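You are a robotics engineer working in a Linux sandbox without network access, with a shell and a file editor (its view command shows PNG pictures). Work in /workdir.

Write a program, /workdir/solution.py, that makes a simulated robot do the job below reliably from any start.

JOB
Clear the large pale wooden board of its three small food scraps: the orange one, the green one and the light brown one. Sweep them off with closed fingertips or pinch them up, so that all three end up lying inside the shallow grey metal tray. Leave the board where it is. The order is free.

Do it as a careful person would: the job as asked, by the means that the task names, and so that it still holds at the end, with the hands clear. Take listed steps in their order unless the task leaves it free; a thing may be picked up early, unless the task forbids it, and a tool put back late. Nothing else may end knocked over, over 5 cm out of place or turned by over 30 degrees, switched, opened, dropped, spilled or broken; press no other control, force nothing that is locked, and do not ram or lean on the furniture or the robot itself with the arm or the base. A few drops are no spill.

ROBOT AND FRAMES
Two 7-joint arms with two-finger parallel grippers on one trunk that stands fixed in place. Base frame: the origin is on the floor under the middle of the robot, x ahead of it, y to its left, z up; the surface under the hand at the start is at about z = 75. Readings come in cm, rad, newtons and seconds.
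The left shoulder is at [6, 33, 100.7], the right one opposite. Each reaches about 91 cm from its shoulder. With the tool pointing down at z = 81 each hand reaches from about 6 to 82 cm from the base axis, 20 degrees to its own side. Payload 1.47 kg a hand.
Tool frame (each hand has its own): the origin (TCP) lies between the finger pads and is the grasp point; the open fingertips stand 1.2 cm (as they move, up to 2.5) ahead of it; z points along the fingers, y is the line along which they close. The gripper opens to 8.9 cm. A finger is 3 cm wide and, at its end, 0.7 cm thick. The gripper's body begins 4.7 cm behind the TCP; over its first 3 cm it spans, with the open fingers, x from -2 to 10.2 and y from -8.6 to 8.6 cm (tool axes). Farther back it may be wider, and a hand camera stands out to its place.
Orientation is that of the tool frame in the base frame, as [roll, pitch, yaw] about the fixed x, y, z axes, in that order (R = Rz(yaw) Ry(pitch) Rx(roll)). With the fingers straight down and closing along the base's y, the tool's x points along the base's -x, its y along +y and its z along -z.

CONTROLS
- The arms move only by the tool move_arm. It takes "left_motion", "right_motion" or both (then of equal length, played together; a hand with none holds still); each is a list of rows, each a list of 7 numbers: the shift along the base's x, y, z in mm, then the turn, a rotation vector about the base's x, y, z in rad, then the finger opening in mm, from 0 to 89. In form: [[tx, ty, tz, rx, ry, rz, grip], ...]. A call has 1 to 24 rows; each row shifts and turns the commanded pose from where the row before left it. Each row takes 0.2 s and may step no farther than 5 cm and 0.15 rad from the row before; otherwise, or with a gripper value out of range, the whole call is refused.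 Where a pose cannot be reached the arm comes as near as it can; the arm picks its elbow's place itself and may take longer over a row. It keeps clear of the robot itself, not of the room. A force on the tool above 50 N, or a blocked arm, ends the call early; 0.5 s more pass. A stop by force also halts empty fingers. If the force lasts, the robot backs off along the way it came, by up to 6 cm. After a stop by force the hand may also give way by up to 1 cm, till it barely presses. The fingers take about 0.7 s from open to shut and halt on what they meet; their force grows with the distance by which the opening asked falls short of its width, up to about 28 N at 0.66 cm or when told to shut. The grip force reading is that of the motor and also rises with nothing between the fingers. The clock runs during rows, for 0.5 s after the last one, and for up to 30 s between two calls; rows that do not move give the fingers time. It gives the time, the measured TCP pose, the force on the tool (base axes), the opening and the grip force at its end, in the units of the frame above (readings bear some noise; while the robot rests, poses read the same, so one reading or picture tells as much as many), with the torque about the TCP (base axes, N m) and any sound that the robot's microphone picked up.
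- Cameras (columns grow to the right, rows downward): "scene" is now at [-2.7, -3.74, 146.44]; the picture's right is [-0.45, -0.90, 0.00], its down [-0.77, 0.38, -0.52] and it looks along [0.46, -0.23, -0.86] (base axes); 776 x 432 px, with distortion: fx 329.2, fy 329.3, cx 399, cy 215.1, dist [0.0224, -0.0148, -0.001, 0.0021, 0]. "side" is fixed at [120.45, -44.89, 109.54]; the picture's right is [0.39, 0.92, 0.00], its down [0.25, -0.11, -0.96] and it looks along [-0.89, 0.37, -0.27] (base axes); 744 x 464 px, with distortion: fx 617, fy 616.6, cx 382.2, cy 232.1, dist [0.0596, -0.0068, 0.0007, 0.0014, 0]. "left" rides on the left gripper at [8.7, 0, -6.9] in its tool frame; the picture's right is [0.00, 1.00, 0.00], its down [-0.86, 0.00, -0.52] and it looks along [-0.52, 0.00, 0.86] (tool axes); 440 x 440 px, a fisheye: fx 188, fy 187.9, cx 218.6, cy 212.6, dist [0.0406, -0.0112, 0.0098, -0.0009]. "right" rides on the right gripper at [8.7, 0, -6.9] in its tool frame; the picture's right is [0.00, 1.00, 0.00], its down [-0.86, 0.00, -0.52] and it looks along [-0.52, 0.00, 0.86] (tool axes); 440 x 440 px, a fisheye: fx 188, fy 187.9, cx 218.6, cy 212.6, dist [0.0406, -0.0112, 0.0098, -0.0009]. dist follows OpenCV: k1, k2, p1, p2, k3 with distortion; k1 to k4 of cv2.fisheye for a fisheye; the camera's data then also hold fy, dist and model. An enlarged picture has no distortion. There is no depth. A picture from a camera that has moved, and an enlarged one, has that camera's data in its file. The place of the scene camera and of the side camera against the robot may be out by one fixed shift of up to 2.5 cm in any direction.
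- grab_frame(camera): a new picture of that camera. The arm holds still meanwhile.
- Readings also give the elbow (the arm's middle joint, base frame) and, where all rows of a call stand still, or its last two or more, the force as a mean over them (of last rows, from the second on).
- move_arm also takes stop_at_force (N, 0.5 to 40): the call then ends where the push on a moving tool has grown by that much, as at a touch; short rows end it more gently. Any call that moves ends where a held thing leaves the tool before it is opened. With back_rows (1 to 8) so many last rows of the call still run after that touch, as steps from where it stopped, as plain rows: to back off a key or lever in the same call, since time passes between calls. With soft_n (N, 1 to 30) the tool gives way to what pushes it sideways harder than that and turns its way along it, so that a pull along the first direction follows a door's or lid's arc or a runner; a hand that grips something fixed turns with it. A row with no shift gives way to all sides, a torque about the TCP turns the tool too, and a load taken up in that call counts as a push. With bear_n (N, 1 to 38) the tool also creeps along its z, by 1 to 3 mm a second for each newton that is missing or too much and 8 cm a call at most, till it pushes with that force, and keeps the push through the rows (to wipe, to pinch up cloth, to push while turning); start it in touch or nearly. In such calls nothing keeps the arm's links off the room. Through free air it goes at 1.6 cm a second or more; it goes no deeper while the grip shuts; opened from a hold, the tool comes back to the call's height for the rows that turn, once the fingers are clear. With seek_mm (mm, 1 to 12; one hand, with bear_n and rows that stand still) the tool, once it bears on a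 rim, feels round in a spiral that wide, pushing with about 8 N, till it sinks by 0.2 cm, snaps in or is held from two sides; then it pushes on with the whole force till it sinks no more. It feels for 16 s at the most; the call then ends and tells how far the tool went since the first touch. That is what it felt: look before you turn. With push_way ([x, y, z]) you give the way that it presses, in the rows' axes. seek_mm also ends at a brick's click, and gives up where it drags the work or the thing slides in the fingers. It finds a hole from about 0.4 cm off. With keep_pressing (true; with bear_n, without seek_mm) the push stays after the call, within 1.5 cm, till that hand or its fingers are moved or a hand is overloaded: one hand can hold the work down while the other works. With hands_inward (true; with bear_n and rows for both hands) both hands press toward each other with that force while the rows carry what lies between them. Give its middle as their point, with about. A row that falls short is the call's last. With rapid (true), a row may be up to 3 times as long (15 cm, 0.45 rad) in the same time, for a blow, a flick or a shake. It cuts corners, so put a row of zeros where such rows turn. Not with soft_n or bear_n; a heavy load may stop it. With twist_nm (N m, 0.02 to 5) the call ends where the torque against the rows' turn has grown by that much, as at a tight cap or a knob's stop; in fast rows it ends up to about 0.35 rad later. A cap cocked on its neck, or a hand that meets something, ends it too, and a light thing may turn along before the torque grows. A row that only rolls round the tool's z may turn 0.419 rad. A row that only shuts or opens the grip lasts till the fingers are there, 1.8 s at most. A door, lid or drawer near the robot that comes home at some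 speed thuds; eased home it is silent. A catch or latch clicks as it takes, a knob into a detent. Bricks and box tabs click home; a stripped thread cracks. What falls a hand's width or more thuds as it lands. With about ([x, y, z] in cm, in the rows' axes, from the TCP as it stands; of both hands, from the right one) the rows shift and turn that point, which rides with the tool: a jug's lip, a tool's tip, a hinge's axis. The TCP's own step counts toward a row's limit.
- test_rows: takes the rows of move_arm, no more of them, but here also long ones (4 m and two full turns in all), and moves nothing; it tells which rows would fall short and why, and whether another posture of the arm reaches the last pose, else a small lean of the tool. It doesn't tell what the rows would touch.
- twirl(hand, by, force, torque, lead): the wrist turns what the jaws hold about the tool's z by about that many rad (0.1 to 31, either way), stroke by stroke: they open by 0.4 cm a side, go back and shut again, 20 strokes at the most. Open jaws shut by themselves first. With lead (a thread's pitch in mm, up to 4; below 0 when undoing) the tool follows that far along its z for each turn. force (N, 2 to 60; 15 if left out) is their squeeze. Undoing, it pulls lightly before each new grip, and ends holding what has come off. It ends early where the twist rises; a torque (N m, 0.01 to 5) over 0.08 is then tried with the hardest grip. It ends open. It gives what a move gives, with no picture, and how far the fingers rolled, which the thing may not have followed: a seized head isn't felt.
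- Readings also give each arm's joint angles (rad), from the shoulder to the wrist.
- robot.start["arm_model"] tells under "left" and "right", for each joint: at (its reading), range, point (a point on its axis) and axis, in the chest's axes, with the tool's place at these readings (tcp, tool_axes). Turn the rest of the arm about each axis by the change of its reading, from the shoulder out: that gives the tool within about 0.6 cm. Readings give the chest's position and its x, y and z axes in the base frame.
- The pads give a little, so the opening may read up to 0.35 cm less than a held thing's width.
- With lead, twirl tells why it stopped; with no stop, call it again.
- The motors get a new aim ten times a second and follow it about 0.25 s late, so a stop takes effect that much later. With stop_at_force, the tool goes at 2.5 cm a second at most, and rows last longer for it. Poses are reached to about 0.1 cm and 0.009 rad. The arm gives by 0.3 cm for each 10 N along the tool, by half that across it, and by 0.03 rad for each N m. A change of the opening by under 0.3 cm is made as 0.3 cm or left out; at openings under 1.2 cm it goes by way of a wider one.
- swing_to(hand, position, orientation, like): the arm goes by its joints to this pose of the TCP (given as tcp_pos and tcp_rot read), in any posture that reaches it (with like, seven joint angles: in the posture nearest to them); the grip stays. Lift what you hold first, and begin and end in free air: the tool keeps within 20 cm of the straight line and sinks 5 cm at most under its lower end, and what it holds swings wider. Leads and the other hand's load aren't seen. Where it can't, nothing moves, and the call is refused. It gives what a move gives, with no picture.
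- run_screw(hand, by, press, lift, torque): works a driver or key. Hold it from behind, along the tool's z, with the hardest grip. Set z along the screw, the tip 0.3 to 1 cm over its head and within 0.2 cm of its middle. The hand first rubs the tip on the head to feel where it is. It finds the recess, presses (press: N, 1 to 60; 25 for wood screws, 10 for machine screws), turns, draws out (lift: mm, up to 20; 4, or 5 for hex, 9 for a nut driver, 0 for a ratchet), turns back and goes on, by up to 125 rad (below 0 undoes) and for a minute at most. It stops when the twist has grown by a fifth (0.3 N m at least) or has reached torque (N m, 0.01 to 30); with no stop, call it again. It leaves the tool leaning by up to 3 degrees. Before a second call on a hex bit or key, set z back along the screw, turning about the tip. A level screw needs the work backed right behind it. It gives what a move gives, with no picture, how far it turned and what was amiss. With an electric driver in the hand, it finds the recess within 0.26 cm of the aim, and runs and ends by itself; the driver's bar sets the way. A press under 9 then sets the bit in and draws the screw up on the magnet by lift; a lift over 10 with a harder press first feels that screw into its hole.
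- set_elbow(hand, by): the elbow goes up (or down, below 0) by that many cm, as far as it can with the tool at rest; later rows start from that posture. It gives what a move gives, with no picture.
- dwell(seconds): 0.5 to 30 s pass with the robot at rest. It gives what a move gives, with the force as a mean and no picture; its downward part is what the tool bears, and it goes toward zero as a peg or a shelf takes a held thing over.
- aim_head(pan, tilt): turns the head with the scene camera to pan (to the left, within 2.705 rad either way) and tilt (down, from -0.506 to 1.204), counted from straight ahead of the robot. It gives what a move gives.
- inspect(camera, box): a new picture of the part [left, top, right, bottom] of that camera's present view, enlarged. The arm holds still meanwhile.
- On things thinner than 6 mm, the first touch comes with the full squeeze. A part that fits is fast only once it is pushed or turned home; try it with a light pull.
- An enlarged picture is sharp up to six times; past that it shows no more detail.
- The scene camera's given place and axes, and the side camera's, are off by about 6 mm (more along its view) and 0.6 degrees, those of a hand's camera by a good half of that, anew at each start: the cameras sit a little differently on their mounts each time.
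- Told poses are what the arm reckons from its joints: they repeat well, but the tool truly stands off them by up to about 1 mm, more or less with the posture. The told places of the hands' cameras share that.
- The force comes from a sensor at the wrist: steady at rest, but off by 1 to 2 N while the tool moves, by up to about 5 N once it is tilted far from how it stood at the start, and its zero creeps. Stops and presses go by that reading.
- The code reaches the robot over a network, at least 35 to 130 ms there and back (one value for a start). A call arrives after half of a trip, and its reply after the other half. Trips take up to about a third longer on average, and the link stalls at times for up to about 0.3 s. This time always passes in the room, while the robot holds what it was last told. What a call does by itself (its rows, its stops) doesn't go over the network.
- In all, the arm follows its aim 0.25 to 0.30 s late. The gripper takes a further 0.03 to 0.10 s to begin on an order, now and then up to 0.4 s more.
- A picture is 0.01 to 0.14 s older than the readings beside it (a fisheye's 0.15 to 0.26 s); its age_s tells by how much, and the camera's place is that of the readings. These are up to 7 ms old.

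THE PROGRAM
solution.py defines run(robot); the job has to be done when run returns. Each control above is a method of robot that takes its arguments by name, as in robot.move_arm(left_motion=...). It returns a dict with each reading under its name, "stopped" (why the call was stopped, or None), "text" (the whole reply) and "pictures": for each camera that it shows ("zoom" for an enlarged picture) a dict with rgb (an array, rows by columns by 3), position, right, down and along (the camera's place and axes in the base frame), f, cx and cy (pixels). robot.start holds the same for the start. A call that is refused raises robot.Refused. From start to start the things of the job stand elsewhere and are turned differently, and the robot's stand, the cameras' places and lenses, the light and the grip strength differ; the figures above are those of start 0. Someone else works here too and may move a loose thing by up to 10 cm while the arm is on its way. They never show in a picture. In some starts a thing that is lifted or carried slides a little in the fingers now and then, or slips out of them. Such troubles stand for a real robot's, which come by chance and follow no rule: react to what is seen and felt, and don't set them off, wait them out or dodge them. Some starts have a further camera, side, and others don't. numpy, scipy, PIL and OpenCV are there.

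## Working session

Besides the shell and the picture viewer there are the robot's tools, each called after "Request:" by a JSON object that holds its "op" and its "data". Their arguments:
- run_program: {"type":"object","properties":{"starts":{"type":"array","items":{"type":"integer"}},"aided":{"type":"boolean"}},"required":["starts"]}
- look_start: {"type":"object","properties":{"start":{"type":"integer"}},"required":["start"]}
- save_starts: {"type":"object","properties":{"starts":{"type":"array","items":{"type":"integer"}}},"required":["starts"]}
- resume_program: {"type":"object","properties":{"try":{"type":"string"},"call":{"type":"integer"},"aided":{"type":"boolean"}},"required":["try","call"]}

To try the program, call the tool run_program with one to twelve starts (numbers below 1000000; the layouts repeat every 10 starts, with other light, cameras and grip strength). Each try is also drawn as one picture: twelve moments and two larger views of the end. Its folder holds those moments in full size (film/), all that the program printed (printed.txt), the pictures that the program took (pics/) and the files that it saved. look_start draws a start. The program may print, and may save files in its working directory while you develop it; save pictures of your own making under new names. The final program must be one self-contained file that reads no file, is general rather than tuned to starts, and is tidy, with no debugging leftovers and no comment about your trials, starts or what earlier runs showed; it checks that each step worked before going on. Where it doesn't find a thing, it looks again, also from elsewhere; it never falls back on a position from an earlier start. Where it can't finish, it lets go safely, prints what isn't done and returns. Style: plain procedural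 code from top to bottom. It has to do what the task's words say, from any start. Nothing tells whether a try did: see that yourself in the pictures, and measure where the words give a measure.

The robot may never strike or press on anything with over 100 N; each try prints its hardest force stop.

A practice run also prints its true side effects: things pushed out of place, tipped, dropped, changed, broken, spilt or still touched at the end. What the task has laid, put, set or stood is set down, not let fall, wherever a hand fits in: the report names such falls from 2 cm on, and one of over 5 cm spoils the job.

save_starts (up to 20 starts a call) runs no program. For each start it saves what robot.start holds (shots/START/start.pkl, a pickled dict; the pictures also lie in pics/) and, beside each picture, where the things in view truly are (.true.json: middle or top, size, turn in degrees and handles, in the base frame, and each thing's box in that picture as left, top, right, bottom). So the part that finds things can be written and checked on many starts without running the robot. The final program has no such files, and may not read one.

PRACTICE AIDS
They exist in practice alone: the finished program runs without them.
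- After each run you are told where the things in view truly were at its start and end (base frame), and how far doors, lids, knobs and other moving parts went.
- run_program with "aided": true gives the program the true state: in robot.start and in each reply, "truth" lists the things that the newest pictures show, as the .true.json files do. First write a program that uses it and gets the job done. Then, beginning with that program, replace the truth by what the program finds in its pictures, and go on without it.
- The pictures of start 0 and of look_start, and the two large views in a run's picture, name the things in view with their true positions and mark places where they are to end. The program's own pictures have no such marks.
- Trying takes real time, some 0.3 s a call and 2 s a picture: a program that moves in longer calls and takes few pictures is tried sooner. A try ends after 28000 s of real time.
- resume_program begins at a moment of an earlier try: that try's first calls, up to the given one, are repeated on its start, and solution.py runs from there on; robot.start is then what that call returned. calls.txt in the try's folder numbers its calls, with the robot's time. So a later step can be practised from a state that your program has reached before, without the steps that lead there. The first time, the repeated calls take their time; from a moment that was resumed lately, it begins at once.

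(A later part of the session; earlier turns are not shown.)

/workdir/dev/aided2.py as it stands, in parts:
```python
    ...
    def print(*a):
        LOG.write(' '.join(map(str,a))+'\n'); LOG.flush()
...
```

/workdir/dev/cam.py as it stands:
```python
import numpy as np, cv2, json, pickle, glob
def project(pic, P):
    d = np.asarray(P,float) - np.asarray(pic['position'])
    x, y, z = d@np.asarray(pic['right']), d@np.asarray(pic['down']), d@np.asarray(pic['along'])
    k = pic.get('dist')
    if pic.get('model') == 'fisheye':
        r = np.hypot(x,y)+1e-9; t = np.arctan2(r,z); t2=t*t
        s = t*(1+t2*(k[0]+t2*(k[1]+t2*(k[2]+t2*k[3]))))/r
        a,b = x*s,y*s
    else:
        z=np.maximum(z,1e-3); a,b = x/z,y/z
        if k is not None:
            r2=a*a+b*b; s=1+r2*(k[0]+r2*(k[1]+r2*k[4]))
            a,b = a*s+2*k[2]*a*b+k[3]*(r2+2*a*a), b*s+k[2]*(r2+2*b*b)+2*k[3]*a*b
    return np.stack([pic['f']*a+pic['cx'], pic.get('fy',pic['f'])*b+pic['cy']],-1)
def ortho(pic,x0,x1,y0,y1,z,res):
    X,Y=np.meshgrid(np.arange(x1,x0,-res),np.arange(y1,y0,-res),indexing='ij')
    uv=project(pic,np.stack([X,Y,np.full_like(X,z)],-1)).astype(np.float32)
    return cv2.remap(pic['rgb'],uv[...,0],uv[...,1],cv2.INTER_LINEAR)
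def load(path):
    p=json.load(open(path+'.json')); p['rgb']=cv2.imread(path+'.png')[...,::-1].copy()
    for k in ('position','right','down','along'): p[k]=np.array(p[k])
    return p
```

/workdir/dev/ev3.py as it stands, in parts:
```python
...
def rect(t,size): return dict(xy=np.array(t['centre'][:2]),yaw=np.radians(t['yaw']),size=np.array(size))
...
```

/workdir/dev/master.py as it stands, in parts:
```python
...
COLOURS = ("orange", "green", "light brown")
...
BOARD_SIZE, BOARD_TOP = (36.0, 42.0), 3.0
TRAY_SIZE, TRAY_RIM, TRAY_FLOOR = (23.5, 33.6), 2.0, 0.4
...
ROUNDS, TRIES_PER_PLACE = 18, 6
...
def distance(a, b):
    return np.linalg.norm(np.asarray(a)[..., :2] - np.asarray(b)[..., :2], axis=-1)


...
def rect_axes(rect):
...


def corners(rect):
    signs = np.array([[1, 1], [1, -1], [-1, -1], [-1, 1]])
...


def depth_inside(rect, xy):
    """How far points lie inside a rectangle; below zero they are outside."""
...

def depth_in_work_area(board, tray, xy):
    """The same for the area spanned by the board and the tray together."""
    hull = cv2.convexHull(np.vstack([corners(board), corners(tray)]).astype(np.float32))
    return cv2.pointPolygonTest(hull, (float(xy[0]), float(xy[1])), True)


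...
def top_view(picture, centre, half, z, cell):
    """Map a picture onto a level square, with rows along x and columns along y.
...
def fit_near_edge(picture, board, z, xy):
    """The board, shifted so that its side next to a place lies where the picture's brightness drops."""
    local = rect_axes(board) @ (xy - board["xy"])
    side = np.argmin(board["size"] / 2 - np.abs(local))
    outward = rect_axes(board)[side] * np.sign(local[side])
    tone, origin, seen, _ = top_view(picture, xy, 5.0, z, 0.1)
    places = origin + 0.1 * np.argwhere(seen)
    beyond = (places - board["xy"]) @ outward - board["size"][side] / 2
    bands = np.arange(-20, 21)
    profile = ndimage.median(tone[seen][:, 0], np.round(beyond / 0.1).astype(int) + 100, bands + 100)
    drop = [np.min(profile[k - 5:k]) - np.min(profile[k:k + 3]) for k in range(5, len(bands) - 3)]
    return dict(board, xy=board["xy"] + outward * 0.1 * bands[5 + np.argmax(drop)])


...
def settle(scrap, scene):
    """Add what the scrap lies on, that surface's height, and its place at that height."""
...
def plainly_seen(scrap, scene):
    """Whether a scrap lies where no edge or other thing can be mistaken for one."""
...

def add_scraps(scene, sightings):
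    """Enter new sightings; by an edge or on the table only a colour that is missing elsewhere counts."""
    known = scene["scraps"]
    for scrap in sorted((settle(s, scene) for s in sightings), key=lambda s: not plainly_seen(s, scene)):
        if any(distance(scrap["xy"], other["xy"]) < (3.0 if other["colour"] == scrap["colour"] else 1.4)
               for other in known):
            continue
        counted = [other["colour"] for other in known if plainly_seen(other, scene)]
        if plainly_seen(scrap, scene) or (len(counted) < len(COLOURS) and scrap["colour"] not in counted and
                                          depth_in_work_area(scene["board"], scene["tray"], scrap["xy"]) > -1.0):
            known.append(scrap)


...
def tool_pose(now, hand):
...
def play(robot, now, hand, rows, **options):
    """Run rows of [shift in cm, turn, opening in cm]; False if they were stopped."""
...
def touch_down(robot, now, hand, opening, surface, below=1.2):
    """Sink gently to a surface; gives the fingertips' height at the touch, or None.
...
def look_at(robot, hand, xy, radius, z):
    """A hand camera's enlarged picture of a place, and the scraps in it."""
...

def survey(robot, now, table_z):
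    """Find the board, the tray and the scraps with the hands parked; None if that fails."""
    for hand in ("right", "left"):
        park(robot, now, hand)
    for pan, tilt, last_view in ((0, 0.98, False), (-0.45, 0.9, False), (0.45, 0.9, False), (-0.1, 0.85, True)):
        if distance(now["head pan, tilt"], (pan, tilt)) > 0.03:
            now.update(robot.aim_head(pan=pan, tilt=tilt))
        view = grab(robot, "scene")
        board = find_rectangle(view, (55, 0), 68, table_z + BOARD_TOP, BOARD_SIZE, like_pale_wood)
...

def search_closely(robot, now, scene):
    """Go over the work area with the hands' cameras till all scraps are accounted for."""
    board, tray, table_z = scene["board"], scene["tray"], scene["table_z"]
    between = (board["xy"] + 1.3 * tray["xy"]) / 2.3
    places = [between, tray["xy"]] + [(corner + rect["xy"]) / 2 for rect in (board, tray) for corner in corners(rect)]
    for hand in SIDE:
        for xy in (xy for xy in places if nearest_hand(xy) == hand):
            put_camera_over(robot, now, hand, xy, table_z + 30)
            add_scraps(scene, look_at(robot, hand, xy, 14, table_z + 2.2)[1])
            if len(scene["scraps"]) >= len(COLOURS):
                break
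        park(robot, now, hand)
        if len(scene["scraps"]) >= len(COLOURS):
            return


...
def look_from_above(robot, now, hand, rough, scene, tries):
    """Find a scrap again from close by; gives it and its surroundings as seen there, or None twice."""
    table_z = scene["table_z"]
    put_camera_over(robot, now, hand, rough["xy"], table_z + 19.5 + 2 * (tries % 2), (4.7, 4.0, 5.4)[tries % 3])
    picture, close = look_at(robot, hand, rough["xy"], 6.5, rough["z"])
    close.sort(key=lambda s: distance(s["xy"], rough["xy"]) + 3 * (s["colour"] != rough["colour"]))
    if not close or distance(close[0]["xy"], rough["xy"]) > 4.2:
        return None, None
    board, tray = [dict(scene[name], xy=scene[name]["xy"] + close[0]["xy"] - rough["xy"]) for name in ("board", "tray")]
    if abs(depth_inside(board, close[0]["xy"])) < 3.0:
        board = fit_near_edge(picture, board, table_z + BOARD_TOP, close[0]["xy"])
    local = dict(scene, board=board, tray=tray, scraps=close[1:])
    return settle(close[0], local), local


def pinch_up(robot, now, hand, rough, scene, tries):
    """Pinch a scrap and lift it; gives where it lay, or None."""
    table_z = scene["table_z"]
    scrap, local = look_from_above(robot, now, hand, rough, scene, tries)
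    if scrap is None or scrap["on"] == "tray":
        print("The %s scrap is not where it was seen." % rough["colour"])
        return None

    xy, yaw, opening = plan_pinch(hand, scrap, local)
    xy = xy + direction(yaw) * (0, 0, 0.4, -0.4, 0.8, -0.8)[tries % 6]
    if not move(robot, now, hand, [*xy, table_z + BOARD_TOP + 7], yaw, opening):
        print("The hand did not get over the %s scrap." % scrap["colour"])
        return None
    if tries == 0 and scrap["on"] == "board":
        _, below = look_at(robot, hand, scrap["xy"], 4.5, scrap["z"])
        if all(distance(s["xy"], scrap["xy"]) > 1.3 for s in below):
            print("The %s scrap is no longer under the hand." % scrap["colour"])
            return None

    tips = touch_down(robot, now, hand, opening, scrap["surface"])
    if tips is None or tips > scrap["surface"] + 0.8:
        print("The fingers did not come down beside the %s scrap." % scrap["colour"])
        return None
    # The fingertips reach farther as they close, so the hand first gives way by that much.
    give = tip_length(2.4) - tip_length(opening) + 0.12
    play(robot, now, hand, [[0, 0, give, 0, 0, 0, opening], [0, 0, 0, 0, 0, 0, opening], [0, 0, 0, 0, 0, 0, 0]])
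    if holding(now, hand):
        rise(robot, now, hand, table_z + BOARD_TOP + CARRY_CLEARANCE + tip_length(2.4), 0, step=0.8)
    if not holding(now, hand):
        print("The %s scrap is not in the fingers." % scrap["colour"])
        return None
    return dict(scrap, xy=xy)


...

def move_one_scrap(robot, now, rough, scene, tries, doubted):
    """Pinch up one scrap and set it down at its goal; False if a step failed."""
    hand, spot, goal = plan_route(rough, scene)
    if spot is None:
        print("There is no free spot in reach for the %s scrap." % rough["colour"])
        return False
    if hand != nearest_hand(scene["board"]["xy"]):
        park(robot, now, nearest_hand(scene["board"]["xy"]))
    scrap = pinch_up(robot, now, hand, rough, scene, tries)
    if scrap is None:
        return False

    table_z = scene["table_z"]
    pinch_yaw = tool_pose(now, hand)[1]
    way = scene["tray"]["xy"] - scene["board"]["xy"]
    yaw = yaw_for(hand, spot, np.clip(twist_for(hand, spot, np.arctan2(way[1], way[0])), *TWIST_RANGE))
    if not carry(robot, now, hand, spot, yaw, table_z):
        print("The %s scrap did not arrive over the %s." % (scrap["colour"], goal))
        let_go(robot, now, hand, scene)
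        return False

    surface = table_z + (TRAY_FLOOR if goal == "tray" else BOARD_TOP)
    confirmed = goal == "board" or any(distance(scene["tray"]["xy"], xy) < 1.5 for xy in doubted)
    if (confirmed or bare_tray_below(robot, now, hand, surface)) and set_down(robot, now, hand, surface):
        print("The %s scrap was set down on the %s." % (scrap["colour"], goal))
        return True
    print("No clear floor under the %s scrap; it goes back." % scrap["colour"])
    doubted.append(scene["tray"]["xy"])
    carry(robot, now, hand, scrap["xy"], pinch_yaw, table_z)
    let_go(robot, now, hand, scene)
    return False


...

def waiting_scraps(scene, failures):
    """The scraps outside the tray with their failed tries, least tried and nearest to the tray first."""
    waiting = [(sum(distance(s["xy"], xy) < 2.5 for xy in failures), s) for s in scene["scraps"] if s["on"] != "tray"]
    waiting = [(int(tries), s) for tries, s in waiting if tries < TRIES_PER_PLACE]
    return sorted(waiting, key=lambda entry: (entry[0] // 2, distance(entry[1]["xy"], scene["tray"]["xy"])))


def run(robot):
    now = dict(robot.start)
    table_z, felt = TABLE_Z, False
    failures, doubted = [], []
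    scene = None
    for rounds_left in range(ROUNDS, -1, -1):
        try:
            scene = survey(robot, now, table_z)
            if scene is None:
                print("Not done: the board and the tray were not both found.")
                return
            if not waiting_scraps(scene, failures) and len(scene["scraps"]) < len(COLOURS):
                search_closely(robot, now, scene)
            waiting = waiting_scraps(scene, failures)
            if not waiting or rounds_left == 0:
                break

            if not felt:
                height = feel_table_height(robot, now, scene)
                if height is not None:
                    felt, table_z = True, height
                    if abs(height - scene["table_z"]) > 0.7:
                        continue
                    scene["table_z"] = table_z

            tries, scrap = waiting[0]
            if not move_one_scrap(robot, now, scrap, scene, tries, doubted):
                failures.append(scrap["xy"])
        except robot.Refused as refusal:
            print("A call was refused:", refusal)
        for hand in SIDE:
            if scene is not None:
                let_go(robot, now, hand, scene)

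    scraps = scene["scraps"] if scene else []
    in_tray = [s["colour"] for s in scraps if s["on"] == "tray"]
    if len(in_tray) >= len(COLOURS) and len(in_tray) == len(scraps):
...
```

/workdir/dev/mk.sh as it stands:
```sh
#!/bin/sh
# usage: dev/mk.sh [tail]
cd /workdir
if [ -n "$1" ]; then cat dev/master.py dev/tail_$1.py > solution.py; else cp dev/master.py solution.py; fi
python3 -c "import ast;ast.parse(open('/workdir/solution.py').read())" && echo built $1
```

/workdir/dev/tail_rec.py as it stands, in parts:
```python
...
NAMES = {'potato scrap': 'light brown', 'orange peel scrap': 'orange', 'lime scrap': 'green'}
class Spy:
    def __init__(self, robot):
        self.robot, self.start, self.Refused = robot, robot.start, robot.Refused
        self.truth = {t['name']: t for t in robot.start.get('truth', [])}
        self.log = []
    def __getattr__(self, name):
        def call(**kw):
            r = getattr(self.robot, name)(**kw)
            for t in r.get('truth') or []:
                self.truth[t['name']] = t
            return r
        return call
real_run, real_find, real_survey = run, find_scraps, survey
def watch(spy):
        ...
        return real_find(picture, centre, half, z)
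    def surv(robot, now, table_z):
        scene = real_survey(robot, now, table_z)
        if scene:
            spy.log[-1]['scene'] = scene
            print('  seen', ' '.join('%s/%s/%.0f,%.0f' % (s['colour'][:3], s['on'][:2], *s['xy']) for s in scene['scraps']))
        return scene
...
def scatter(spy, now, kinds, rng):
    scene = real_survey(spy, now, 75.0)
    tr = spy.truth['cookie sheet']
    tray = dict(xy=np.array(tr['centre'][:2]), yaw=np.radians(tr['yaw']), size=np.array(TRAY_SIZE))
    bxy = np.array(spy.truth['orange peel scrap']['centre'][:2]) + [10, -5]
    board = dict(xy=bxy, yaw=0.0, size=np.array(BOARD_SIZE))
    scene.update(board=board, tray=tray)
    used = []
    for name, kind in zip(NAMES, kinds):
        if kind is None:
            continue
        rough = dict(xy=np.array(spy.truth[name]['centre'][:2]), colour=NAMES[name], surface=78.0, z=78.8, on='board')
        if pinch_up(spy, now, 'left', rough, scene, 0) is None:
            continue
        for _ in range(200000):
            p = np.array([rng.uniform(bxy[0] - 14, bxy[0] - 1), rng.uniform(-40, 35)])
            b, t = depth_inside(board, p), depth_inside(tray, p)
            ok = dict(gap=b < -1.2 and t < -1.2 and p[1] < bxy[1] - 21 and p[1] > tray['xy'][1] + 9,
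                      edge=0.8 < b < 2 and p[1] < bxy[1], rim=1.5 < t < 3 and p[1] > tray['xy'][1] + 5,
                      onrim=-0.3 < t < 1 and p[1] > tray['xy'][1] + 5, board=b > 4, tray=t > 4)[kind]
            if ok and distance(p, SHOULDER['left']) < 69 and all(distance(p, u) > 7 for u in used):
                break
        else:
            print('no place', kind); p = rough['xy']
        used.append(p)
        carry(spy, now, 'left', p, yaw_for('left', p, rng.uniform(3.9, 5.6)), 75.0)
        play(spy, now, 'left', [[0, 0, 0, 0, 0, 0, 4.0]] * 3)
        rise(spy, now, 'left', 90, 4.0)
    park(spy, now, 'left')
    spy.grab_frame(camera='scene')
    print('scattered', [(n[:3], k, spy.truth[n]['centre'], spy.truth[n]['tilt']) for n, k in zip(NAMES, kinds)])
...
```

View /workdir/pics/a.png

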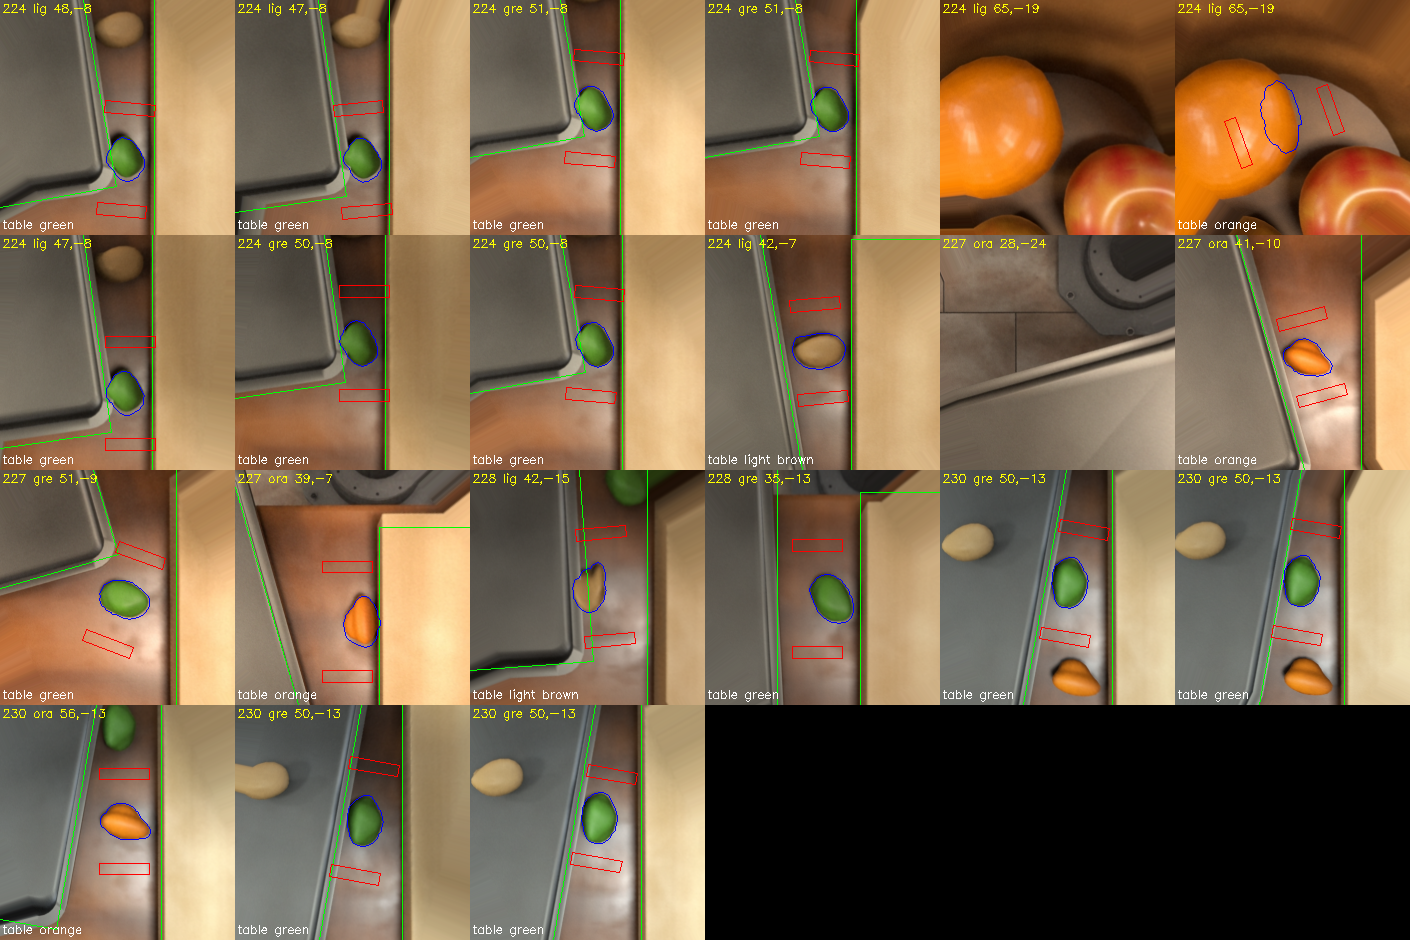

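```bash
cd /workdir && cat dev/data.py; python3 - <<'E'
import json,glob,numpy as np
for s in range(0,20):
    f=glob.glob('shots/%d/pics/*scene*.true.json'%s)
    if not f: continue
    d=json.load(open(f[0]))
    d=d if isinstance(d,list) else d.get('things',d)
    if s==0: print(d)
    T={t['name']:t for t in d}
    b=[t for t in d if 'board' in t['name']]
    c=np.array((b[0].get('centre') or b[0].get('top'))[:2]) if b else None
    print(s,c,[(t['name'][:6],np.round(np.array((t.get('centre') or t.get('top'))[:2])-(c if c is not None else 0)).astype(int).tolist()) for t in d])
E
```

```text
import glob,json,os,numpy as np
from cam import *
def runs():
    return sorted(glob.glob('/workdir/runs/004_start*'),key=lambda s:int(s.split('start')[-1]))
def pics(d):
    fs=sorted(f[:-4] for f in glob.glob(d+'/pics/*.png'))
    tr=[json.loads(l) for l in open(d+'/truth.jsonl')]
    state={}; out=[]
    zero=[f for f in fs if '/000_' in f]; rest=[f for f in fs if '/000_' not in f]
    for t in tr[0]['truth']: state[t['name']]=t
    for f in zero: out.append((f,dict(state)))
    assert len(rest)==len(tr)-1,(d,len(rest),len(tr))
    for f,r in zip(rest,tr[1:]):
        for t in r['truth']: state[t['name']]=t
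        out.append((f,dict(state)))
    return out
def shot(i):
    s=pickle.load(open(f'/workdir/shots/{i}/start.pkl','rb'))
    th={}
    for f in glob.glob(f'/workdir/shots/{i}/pics/*.true.json'):
        for t in json.load(open(f))['things']: th[t['name']]=t
    if 'spare shelf board' not in th and i>=10: th['spare shelf board']=shot(i%10)[1]['spare shelf board']
    return s,th
[{'name': 'orange peel scrap', 'centre': [47.5, 15.5, 78.8], 'size': [3.4, 2.4, 1.6], 'yaw': 90.0, 'tilt': 5, 'foot_top_z': [77.8, 79.7], 'box': [228, 221, 242, 230]}, {'name': 'cookie sheet', 'centre': [47.9, -31.0, 76.0], 'size': [23.0, 33.0, 2.0], 'yaw': -10.0, 'tilt': 0, 'foot_top_z': [75.0, 77.0], 'box': [340, 123, 479, 213]}, {'name': 'potato scrap', 'centre': [52.7, 6.6, 78.7], 'size': [3.4, 2.4, 1.6], 'yaw': 91.0, 'tilt': 13, 'foot_top_z': [77.5, 79.9], 'box': [260, 193, 273, 201]}, {'name': 'lime scrap', 'centre': [59.4, 18.4, 78.7], 'size': [3.4, 2.4, 1.6], 'yaw': 90.0, 'tilt': 8, 'foot_top_z': [77.6, 79.8], 'box': [207, 190, 221, 198]}, {'name': 'orange', 'centre': [70.3, -27.5, 78.8], 'corners': [[66.9, -26.0, 78.2], [68.2, -30.7, 78.5], [73.5, -29.3, 79.5], [72.3, -24.6, 78.3]], 'top_z': 82.5, 'box': [351, 99, 377, 123]}, {'name': 'apple', 'centre': [75.0, -20.3, 78.8], 'size': [7.5, 7.5, 6.6], 'yaw': 90.0, 'tilt': 0, 'foot_top_z': [75.5, 82.1], 'box': [322, 97, 348, 124]}, {'name': 'fruit bowl', 'centre': [75.0, -25.0, 78.6], 'size': [24.0, 22.8, 7.1], 'yaw': 90.0, 'tilt': 0, 'foot_top_z': [75.0, 82.1], 'box': [308, 74, 389, 134]}, {'name': 'apple', 'centre': [79.1, -27.3, 78.8], 'size': [7.5, 7.5, 6.6], 'yaw': -170.0, 'tilt': 0, 'foot_top_z': [75.5, 82.1], 'box': [341, 82, 363, 108]}, {'name': 'spare shelf board', 'centre': [57.5, 10.5, 76.5], 'size': [36.0, 42.0, 3.0], 'yaw':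 -180.0, 'tilt': 0, 'foot_top_z': [75.0, 78.0], 'box': [156, 121, 350, 289]}, {'name': 'water bill envelope', 'centre': [52.0, 48.0, 75.2], 'size': [10.5, 20.0, 0.4], 'yaw': 96.0, 'tilt': 0, 'foot_top_z': [75.0, 75.4], 'box': [68, 229, 128, 321]}]
0 [57.5 10.5] [('orange', [-10, 5]), ('cookie', [-10, -42]), ('potato', [-5, -4]), ('lime s', [2, 8]), ('orange', [13, -38]), ('apple', [18, -31]), ('fruit ', [18, -36]), ('apple', [22, -38]), ('spare ', [0, 0]), ('water ', [-6, 38])]
1 [57.5 15.5] [('orange', [-10, 5]), ('cookie', [-12, -43]), ('potato', [-5, -4]), ('lime s', [2, 8]), ('spare ', [0, 0])]
2 [52.5 10.5] [('orange', [-10, 5]), ('cookie', [-9, -44]), ('potato', [-5, -4]), ('lime s', [2, 8]), ('spare ', [0, 0]), ('water ', [-6, 38]), ('orange', [13, -38]), ('calcul', [17, 24]), ('apple', [18, -31]), ('calcul', [17, 27])]
3 [52.5 20.5] [('orange', [-10, 5]), ('cookie', [-9, -44]), ('potato', [-5, -4]), ('lime s', [2, 8]), ('orange', [13, -38]), ('apple', [18, -31]), ('spare ', [0, 0]), ('fruit ', [18, -36]), ('apple', [22, -38]), ('water ', [-6, 38]), ('calcul', [17, 24]), ('calcul', [17, 27]), ('calcul', [20, 24]), ('calcul', [17, 31]), ('calcul', [20, 27]), ('calcul', [17, 34])]
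4 [52.5 15.5] [('orange', [-10, 5]), ('cookie', [-10, -42]), ('potato', [-5, -4]), ('lime s', [2, 8]), ('orange', [13, -38]), ('apple', [18, -31]), ('fruit ', [18, -36]), ('spare ', [0, 0]), ('apple', [22, -38]), ('water ', [-6, 38])]
5 [47.5 15.5] [('orange', [-10, 5]), ('cookie', [-9, -43]), ('potato', [-5, -4]), ('lime s', [2, 8]), ('orange', [13, -38]), ('apple', [18, -31]), ('spare ', [0, 0]), ('fruit ', [18, -36]), ('water ', [-6, 38]), ('calcul', [17, 24]), ('apple', [22, -38]), ('calcul', [17, 27]), ('calcul', [20, 24]), ('calcul', [17, 31]), ('calcul', [20, 27]), ('calcul', [17, 34])]
6 [52.5 15.5] [('orange', [-10, 5]), ('cookie', [-10, -44]), ('potato', [-5, -4]), ('lime s', [2, 8]), ('spare ', [0, 0]), ('orange', [13, -38]), ('apple', [18, -31]), ('calcul', [17, 24]), ('water ', [-6, 38]), ('fruit ', [18, -36]), ('calcul', [17, 27]), ('calcul', [20, 24]), ('calcul', [17, 31]), ('calcul', [20, 27]), ('apple', [22, -38]), ('calcul', [22, 24])]
7 [52.5 15.5] [('orange', [-10, 5]), ('cookie', [-10, -44]), ('potato', [-5, -4]), ('lime s', [2, 8]), ('orange', [13, -38]), ('spare ', [0, 0]), ('apple', [18, -31]), ('fruit ', [18, -36]), ('apple', [22, -38]), ('water ', [-6, 38])]
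8 [47.5 10.5] [('orange', [-10, 5]), ('cookie', [-12, -43]), ('potato', [-5, -4]), ('lime s', [2, 8]), ('spare ', [0, 0]), ('calcul', [17, 24]), ('calcul', [17, 27]), ('water ', [-6, 38]), ('calcul', [20, 24]), ('orange', [13, -38]), ('calcul', [17, 31]), ('calcul', [20, 27]), ('apple', [18, -31]), ('calcul', [22, 24]), ('calcul', [20, 31]), ('calcul', [17, 34])]
9 [52.5 10.5] [('orange', [-10, 5]), ('cookie', [-10, -43]), ('potato', [-5, -4]), ('lime s', [2, 8]), ('spare ', [0, 0]), ('orange', [13, -38]), ('water ', [-6, 38]), ('apple', [18, -31]), ('calcul', [17, 24]), ('calcul', [17, 27]), ('fruit ', [18, -36]), ('calcul', [20, 24]), ('calcul', [17, 31]), ('calcul', [20, 27]), ('calcul', [17, 34]), ('apple', [22, -38])]
10 [57.5 10.5] [('orange', [-10, 5]), ('cookie', [-10, -42]), ('potato', [-5, -4]), ('lime s', [2, 8]), ('orange', [13, -38]), ('spare ', [0, 0]), ('apple', [18, -31]), ('fruit ', [18, -36]), ('water ', [-6, 38]), ('apple', [22, -38])]
11 [57.5 15.5] [('orange', [-10, 5]), ('cookie', [-12, -43]), ('potato', [-5, -4]), ('lime s', [2, 8]), ('spare ', [0, 0]), ('water ', [-6, 38])]
12 [52.5 10.5] [('orange', [-10, 5]), ('cookie', [-9, -44]), ('potato', [-5, -4]), ('lime s', [2, 8]), ('spare ', [0, 0]), ('orange', [13, -38]), ('apple', [18, -31]), ('fruit ', [18, -36]), ('water ', [-6, 38]), ('apple', [22, -38]), ('calcul', [17, 24]), ('calcul', [17, 27]), ('calcul', [20, 24]), ('calcul', [17, 31]), ('calcul', [20, 27])]
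13 [52.5 20.5] [('orange', [-10, 5]), ('cookie', [-9, -44]), ('potato', [-5, -4]), ('lime s', [2, 8]), ('spare ', [0, 0]), ('calcul', [17, 24]), ('water ', [-6, 38]), ('orange', [13, -38]), ('calcul', [17, 27]), ('calcul', [20, 24]), ('apple', [18, -31]), ('calcul', [17, 31]), ('calcul', [20, 27]), ('calcul', [22, 24]), ('fruit ', [18, -36]), ('calcul', [17, 34])]
14 [52.5 15.5] [('orange', [-10, 5]), ('cookie', [-10, -42]), ('potato', [-5, -4]), ('lime s', [2, 8]), ('calcul', [17, 24]), ('spare ', [0, 0]), ('calcul', [17, 27]), ('calcul', [20, 24]), ('calcul', [17, 31]), ('calcul', [20, 27]), ('calcul', [22, 24]), ('calcul', [20, 31]), ('calcul', [22, 27]), ('calcul', [17, 34]), ('calcul', [25, 24]), ('calcul', [22, 31])]
15 [47.5 15.5] [('orange', [-10, 5]), ('cookie', [-9, -43]), ('potato', [-5, -4]), ('lime s', [2, 8]), ('orange', [13, -38]), ('apple', [18, -31]), ('fruit ', [18, -36]), ('spare ', [0, 0]), ('apple', [22, -38]), ('calcul', [17, 24]), ('calcul', [17, 27]), ('water ', [-6, 38]), ('calcul', [20, 24]), ('calcul', [17, 31]), ('calcul', [20, 27]), ('calcul', [22, 24])]
16 [52.5 15.5] [('orange', [-10, 5]), ('cookie', [-10, -44]), ('potato', [-5, -4]), ('lime s', [2, 8]), ('spare ', [0, 0]), ('orange', [13, -38]), ('water ', [-6, 38]), ('apple', [18, -31])]
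17 [52.5 15.5] [('orange', [-10, 5]), ('cookie', [-10, -44]), ('potato', [-5, -4]), ('lime s', [2, 8]), ('spare ', [0, 0]), ('orange', [13, -38]), ('apple', [18, -31]), ('fruit ', [18, -36]), ('apple', [22, -38])]
18 [47.5 10.5] [('orange', [-10, 5]), ('cookie', [-12, -43]), ('potato', [-5, -4]), ('lime s', [2, 8]), ('orange', [13, -38]), ('spare ', [0, 0]), ('apple', [18, -31]), ('fruit ', [18, -36]), ('apple', [22, -38])]
19 [52.5 10.5] [('orange', [-10, 5]), ('cookie', [-10, -43]), ('potato', [-5, -4]), ('lime s', [2, 8]), ('spare ', [0, 0]), ('orange', [13, -38]), ('apple', [18, -31]), ('fruit ', [18, -36]), ('calcul', [17, 24]), ('water ', [-6, 38]), ('calcul', [17, 27]), ('apple', [22, -38]), ('calcul', [20, 24]), ('calcul', [20, 27]), ('calcul', [17, 31]), ('calcul', [22, 24])]
```

```bash
cd /workdir && cp dev/master.py dev/master_v3.py && python3 - <<'E'
s=open('dev/master.py').read()
def rep(a,b,n=1):
    global s
    assert s.count(a)==n,(a,s.count(a))
    s=s.replace(a,b)

rep('''def depth_in_work_area(board, tray, xy):
    """The same for the area spanned by the board and the tray together."""
    hull = cv2.convexHull(np.vstack([corners(board), corners(tray)]).astype(np.float32))
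    return cv2.pointPolygonTest(hull, (float(xy[0]), float(xy[1])), True)
''','''def outward_at(rect, xy):
    """The outward direction of the rectangle's side that is nearest to a place."""
    local = rect_axes(rect) @ (xy - rect["xy"])
    side = np.argmin(rect["size"] / 2 - np.abs(local))
    return rect_axes(rect)[side] * (1 if local[side] > 0 else -1)


def count_near(places, xy, radius):
    return sum(int(distance(place, xy) < radius) for place in places)
''')
rep('''    local = rect_axes(board) @ (xy - board["xy"])
    side = np.argmin(board["size"] / 2 - np.abs(local))
    outward = rect_axes(board)[side] * np.sign(local[side])
    tone, origin, seen, _ = top_view(picture, xy, 5.0, z, 0.1)
    places = origin + 0.1 * np.argwhere(seen)
    beyond = (places - board["xy"]) @ outward - board["size"][side] / 2
''','''    outward = outward_at(board, xy)
    tone, origin, seen, _ = top_view(picture, xy, 5.0, z, 0.1)
    beyond = (origin + 0.1 * np.argwhere(seen)) @ outward - (corners(board) @ outward).max()
''')
rep('''def add_scraps(scene, sightings):
    """Enter new sightings; by an edge or on the table only a colour that is missing elsewhere counts."""
''','''def may_have_strayed_to(xy, scene, history):
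    """Whether a place is by the board or under a carrying route, and was not twice found vacant."""
    on_the_way = depth_inside(scene["board"], xy) > -1.5 or count_near(history["route"], xy, 6.5) > 0
    return on_the_way and count_near(history["vacant"], xy, 2.5) < 2


def add_scraps(scene, sightings, history):
    """Enter new sightings; by an edge or on the table only a colour that is missing elsewhere counts."""
''')
rep('''        if plainly_seen(scrap, scene) or (len(counted) < len(COLOURS) and scrap["colour"] not in counted and
                                          depth_in_work_area(scene["board"], scene["tray"], scrap["xy"]) > -1.0):
''','''        missing = len(counted) < len(COLOURS) and scrap["colour"] not in counted
        if plainly_seen(scrap, scene) or (missing and may_have_strayed_to(scrap["xy"], scene, history)):
''')
rep('def survey(robot, now, table_z):','def survey(robot, now, table_z, history):')
rep('add_scraps(scene, sightings)\n        return scene','add_scraps(scene, sightings, history)\n        return scene')
rep('def search_closely(robot, now, scene):','def search_closely(robot, now, scene, history):')
rep('add_scraps(scene, look_at(robot, hand, xy, 14, table_z + 2.2)[1])','add_scraps(scene, look_at(robot, hand, xy, 14, table_z + 2.2)[1], history)')
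rep('''    board, tray = [dict(scene[name], xy=scene[name]["xy"] + close[0]["xy"] - rough["xy"]) for name in ("board", "tray")]
    if abs(depth_inside(board, close[0]["xy"])) < 3.0:
        board = fit_near_edge(picture, board, table_z + BOARD_TOP, close[0]["xy"])
    local = dict(scene, board=board, tray=tray, scraps=close[1:])
    return settle(close[0], local), local
''','''    scrap, board = close[0], scene["board"]
    if scrap["colour"] == rough["colour"] and distance(scrap["xy"], rough["xy"]) < 2.8:
        board = dict(board, xy=board["xy"] + scrap["xy"] - rough["xy"])
    if abs(depth_inside(board, scrap["xy"])) < 4.0:
        board = fit_near_edge(picture, board, table_z + BOARD_TOP, scrap["xy"])
    local = dict(scene, board=board, scraps=close[1:])
    return settle(scrap, local), local


def lower_round(robot, now, hand, scrap, scene, opening):
    """Lower the open fingers round a scrap, edging off the board or the tray's rim if they land on it."""
    for _ in range(4):
        tips = touch_down(robot, now, hand, opening, scrap["surface"])
        if tips is not None and tips < scrap["surface"] + 0.8:
            return True
        if tips is None or scrap["on"] != "table":
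            break
        on_board = tips > scene["table_z"] + (BOARD_TOP + TRAY_RIM) / 2
        aside = 0.3 * outward_at(scene["board" if on_board else "tray"], scrap["xy"])
        play(robot, now, hand, [[0, 0, 0.4, 0, 0, 0, opening], [*aside, 0, 0, 0, 0, opening]])
    return False
''')
rep('''def pinch_up(robot, now, hand, rough, scene, tries):
    """Pinch a scrap and lift it; gives where it lay, or None."""
    table_z = scene["table_z"]
''','''def pinch_up(robot, now, hand, rough, scene, history):
    """Pinch a scrap and lift it; gives where it lay, or None."""
    table_z = scene["table_z"]
    tries = count_near(history["failed"], rough["xy"], 2.5)
''')
rep('''        print("The %s scrap is not where it was seen." % rough["colour"])
''','''        print("The %s scrap is not where it was seen." % rough["colour"])
        history["vacant"].append(rough["xy"])
''')
rep('''    tips = touch_down(robot, now, hand, opening, scrap["surface"])
    if tips is None or tips > scrap["surface"] + 0.8:
        print(''','''    if not lower_round(robot, now, hand, scrap, local, opening):
        print(''')
rep('''    return dict(scrap, xy=xy)
''','''    return dict(scrap, xy=tool_pose(now, hand)[0][:2])
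''')
rep('def move_one_scrap(robot, now, rough, scene, tries, doubted):','def move_one_scrap(robot, now, rough, scene, history):')
rep('''    scrap = pinch_up(robot, now, hand, rough, scene, tries)
''','''    history["route"].extend(np.linspace(rough["xy"], spot, 25))
    scrap = pinch_up(robot, now, hand, rough, scene, history)
''')
rep('''any(distance(scene["tray"]["xy"], xy) < 1.5 for xy in doubted)''','''count_near(history["doubted"], scene["tray"]["xy"], 1.5) > 0''')
rep('''    doubted.append(scene["tray"]["xy"])''','''    history["doubted"].append(scene["tray"]["xy"])''')
rep('''def waiting_scraps(scene, failures):
    """The scraps outside the tray with their failed tries, least tried and nearest to the tray first."""
    waiting = [(sum(distance(s["xy"], xy) < 2.5 for xy in failures), s) for s in scene["scraps"] if s["on"] != "tray"]
    waiting = [(int(tries), s) for tries, s in waiting if tries < TRIES_PER_PLACE]
    return sorted(waiting, key=lambda entry: (entry[0] // 2, distance(entry[1]["xy"], scene["tray"]["xy"])))
''','''def next_scrap(scene, history):
    """Of the scraps outside the tray, the least tried and then the nearest to it; None if none is left."""
    waiting = [(count_near(history["failed"], s["xy"], 2.5), s) for s in scene["scraps"] if s["on"] != "tray"]
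    waiting = [(tries // 2, distance(s["xy"], scene["tray"]["xy"]), s) for tries, s in waiting if tries < TRIES_PER_PLACE]
    return min(waiting, key=lambda entry: entry[:2])[2] if waiting else None
''')
rep('''    failures, doubted = [], []
''','''    # Places where pinches failed, no scrap was found, scraps were carried, and the tray seemed not to be.
    history = {"failed": [], "vacant": [], "route": [], "doubted": []}
''')
rep('scene = survey(robot, now, table_z)','scene = survey(robot, now, table_z, history)')
rep('''            if not waiting_scraps(scene, failures) and len(scene["scraps"]) < len(COLOURS):
                search_closely(robot, now, scene)
            waiting = waiting_scraps(scene, failures)
            if not waiting or rounds_left == 0:
''','''            if next_scrap(scene, history) is None and len(scene["scraps"]) < len(COLOURS):
                search_closely(robot, now, scene, history)
            scrap = next_scrap(scene, history)
            if scrap is None or rounds_left == 0:
''')
rep('''            tries, scrap = waiting[0]
            if not move_one_scrap(robot, now, scrap, scene, tries, doubted):
                failures.append(scrap["xy"])
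''','''            if not move_one_scrap(robot, now, scrap, scene, history):
                history["failed"].append(scrap["xy"])
''')
s=s.rstrip('\n')+'\n'
open('dev/master.py','w').write(s)

t=open('dev/tail_rec.py').read()
t=t.replace("def surv(robot, now, table_z):\n        scene = real_survey(robot, now, table_z)","def surv(robot, now, table_z, history):\n        scene = real_survey(robot, now, table_z, history)")
t=t.replace("scene = real_survey(spy, now, 75.0)","H = dict(failed=[], vacant=[], route=[], doubted=[])\n    scene = real_survey(spy, now, 75.0, H)")
t=t.replace("pinch_up(spy, now, 'left', rough, scene, 0)","pinch_up(spy, now, 'left', rough, scene, H)")
t=t.replace("        used.append(p)\n","        used.append(p); ROUTE.extend(np.linspace(rough['xy'], p, 20))\n")
t=t.replace("class Spy:","ROUTE = []\nclass Spy:")
t=t.replace("        scene = real_survey(robot, now, table_z, history)","        history['route'].extend(ROUTE); del ROUTE[:]\n        scene = real_survey(robot, now, table_z, history)")
open('dev/tail_rec.py','w').write('\n\n'+t.lstrip('\n'))
E
dev/mk.sh rec; python3 -m pyflakes dev/master.py 2>&1 | head; awk 'length>120' dev/master.py
```

```text
built rec
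python3.13: No module named pyflakes
    waiting = [(tries // 2, distance(s["xy"], scene["tray"]["xy"]), s) for tries, s in waiting if tries < TRIES_PER_PLACE]
```

Request:
{"op": "run_program", "data": {"starts": [224], "aided": true}}

```text
start 224: the program ran to its end; ended at 175 s after 96 calls; force stops 0; side effects: none; picture: runs/014_start224/film.png
truly, at the start (base frame, cm): orange peel scrap middle [42.5, 20.5, 78.8], turned 90.0 degrees; cookie sheet middle [42.6, -26.2, 76.0], turned 9.0 degrees; potato scrap middle [47.7, 11.6, 78.7], turned 91.0 degrees; lime scrap middle [54.4, 23.4, 78.7], turned 90.0 degrees; spare shelf board middle [52.5, 15.5, 76.5], turned -180.0 degrees; orange middle [65.3, -22.5, 78.8]; apple middle [70.0, -15.3, 78.8], turned 90.0 degrees; calculator TOTAL key middle [69.3, 39.7, 76.8], slid to -0.0 (shut 0.0, open 0.2); fruit bowl middle [70.0, -20.0, 78.6], turned 90.0 degrees; calculator TIMES key middle [69.3, 42.9, 76.8], slid to -0.0 (shut 0.0, open 0.2); calculator PLUS key middle [72.0, 39.7, 76.8], slid to -0.0 (shut 0.0, open 0.2); water bill envelope middle [47.0, 53.0, 75.2], turned 96.0 degrees; calculator 00 key middle [69.3, 46.1, 76.8], slid to -0.0 (shut 0.0, open 0.2); calculator 3 key middle [72.0, 42.9, 76.8], slid to -0.0 (shut 0.0, open 0.2); apple middle [74.1, -22.3, 78.8], turned -170.0 degrees; calculator MINUS key middle [74.7, 39.7, 76.8], slid to -0.0 (shut 0.0, open 0.2)
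truly, at the end (base frame, cm): orange peel scrap middle [37.5, -16.9, 75.9], turned 82.0 degrees; cookie sheet middle [42.1, -26.5, 76.0], turned 10.0 degrees; potato scrap middle [40.2, -23.8, 76.1], turned 162.0 degrees; lime scrap middle [44.3, -19.2, 76.1], turned -112.0 degrees; water bill envelope middle [47.0, 53.0, 75.2], turned 96.0 degrees; junk mail envelope middle [48.0, 67.0, 76.0], turned 94.0 degrees; junk mail envelope middle [48.0, 67.0, 75.6], turned 91.0 degrees; junk mail envelope middle [48.0, 67.0, 75.2], turned 88.0 degrees; calculator 00 key middle [69.3, 46.1, 76.8], slid to -0.0 (shut 0.0, open 0.2); calculator TIMES key middle [69.3, 42.9, 76.8], slid to -0.0 (shut 0.0, open 0.2); calculator 0 key middle [69.3, 49.3, 76.8], slid to -0.0 (shut 0.0, open 0.2); calculator TOTAL key middle [69.3, 39.7, 76.8], slid to -0.0 (shut 0.0, open 0.2); calculator 2 key middle [72.0, 46.1, 76.8], slid to -0.0 (shut 0.0, open 0.2); calculator 3 key middle [72.0, 42.9, 76.8], slid to -0.0 (shut 0.0, open 0.2); calculator 1 key middle [72.0, 49.3, 76.8], slid to -0.0 (shut 0.0, open 0.2); calculator PLUS key middle [72.0, 39.7, 76.8], slid to -0.0 (shut 0.0, open 0.2)
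truly, parts that move: calculator TOTAL key slides from 0 (shut) to 2 (open) mm: -0 at the start, -0 to -0 on the way, -0 at the end; calculator TIMES key slides from 0 (shut) to 2 (open) mm: -0 at the start, -0 to -0 on the way, -0 at the end; calculator PLUS key slides from 0 (shut) to 2 (open) mm: -0 at the start, -0 to -0 on the way, -0 at the end; calculator 00 key slides from 0 (shut) to 2 (open) mm: -0 at the start, -0 to -0 on the way, -0 at the end; calculator 3 key slides from 0 (shut) to 2 (open) mm: -0 at the start, -0 to -0 on the way, -0 at the end; calculator MINUS key slides from 0 (shut) to 2 (open) mm: -0 at the start, -0 to -0 on the way, -0 at the end; calculator 2 key slides from 0 (shut) to 2 (open) mm: -0 at the start, -0 to -0 on the way, -0 at the end; calculator 6 key slides from 0 (shut) to 2 (open) mm: -0 at the start, -0 to -0 on the way, -0 at the end
scattered [('pot', 'gap', [48.9, -6.6, 75.7], 13), ('ora', 'tray', [38.2, -16.5, 75.9], 131), ('lim', 'gap', [43.0, -7.9, 75.7], 171)]
  seen ora/tr/38,-17 gre/ta/43,-8 lig/ta/49,-8
The green scrap was set down on the tray.
  seen ora/tr/39,-17 gre/tr/46,-19 lig/ta/50,-8
The light brown scrap was set down on the tray.
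  seen ora/tr/38,-17 gre/tr/45,-19 lig/tr/40,-24
Done: the three scraps lie in the tray and the board is clear.
```

```bash
cd /workdir && python3 - <<'E'
s=open('dev/master.py').read()
a=s.index('    waiting = [(count_near(history["failed"]')
b=s.index('def run(robot):')
s=s[:a]+'''    waiting = []
    for scrap in scene["scraps"]:
        tries = count_near(history["failed"], scrap["xy"], 2.5)
        if scrap["on"] != "tray" and tries < TRIES_PER_PLACE:
            waiting.append((tries // 2, distance(scrap["xy"], scene["tray"]["xy"]), scrap))
    return min(waiting, key=lambda entry: entry[:2])[2] if waiting else None


'''+s[b:]
open('dev/master.py','w').write(s)
E
dev/mk.sh rec
```

```text
built rec
```

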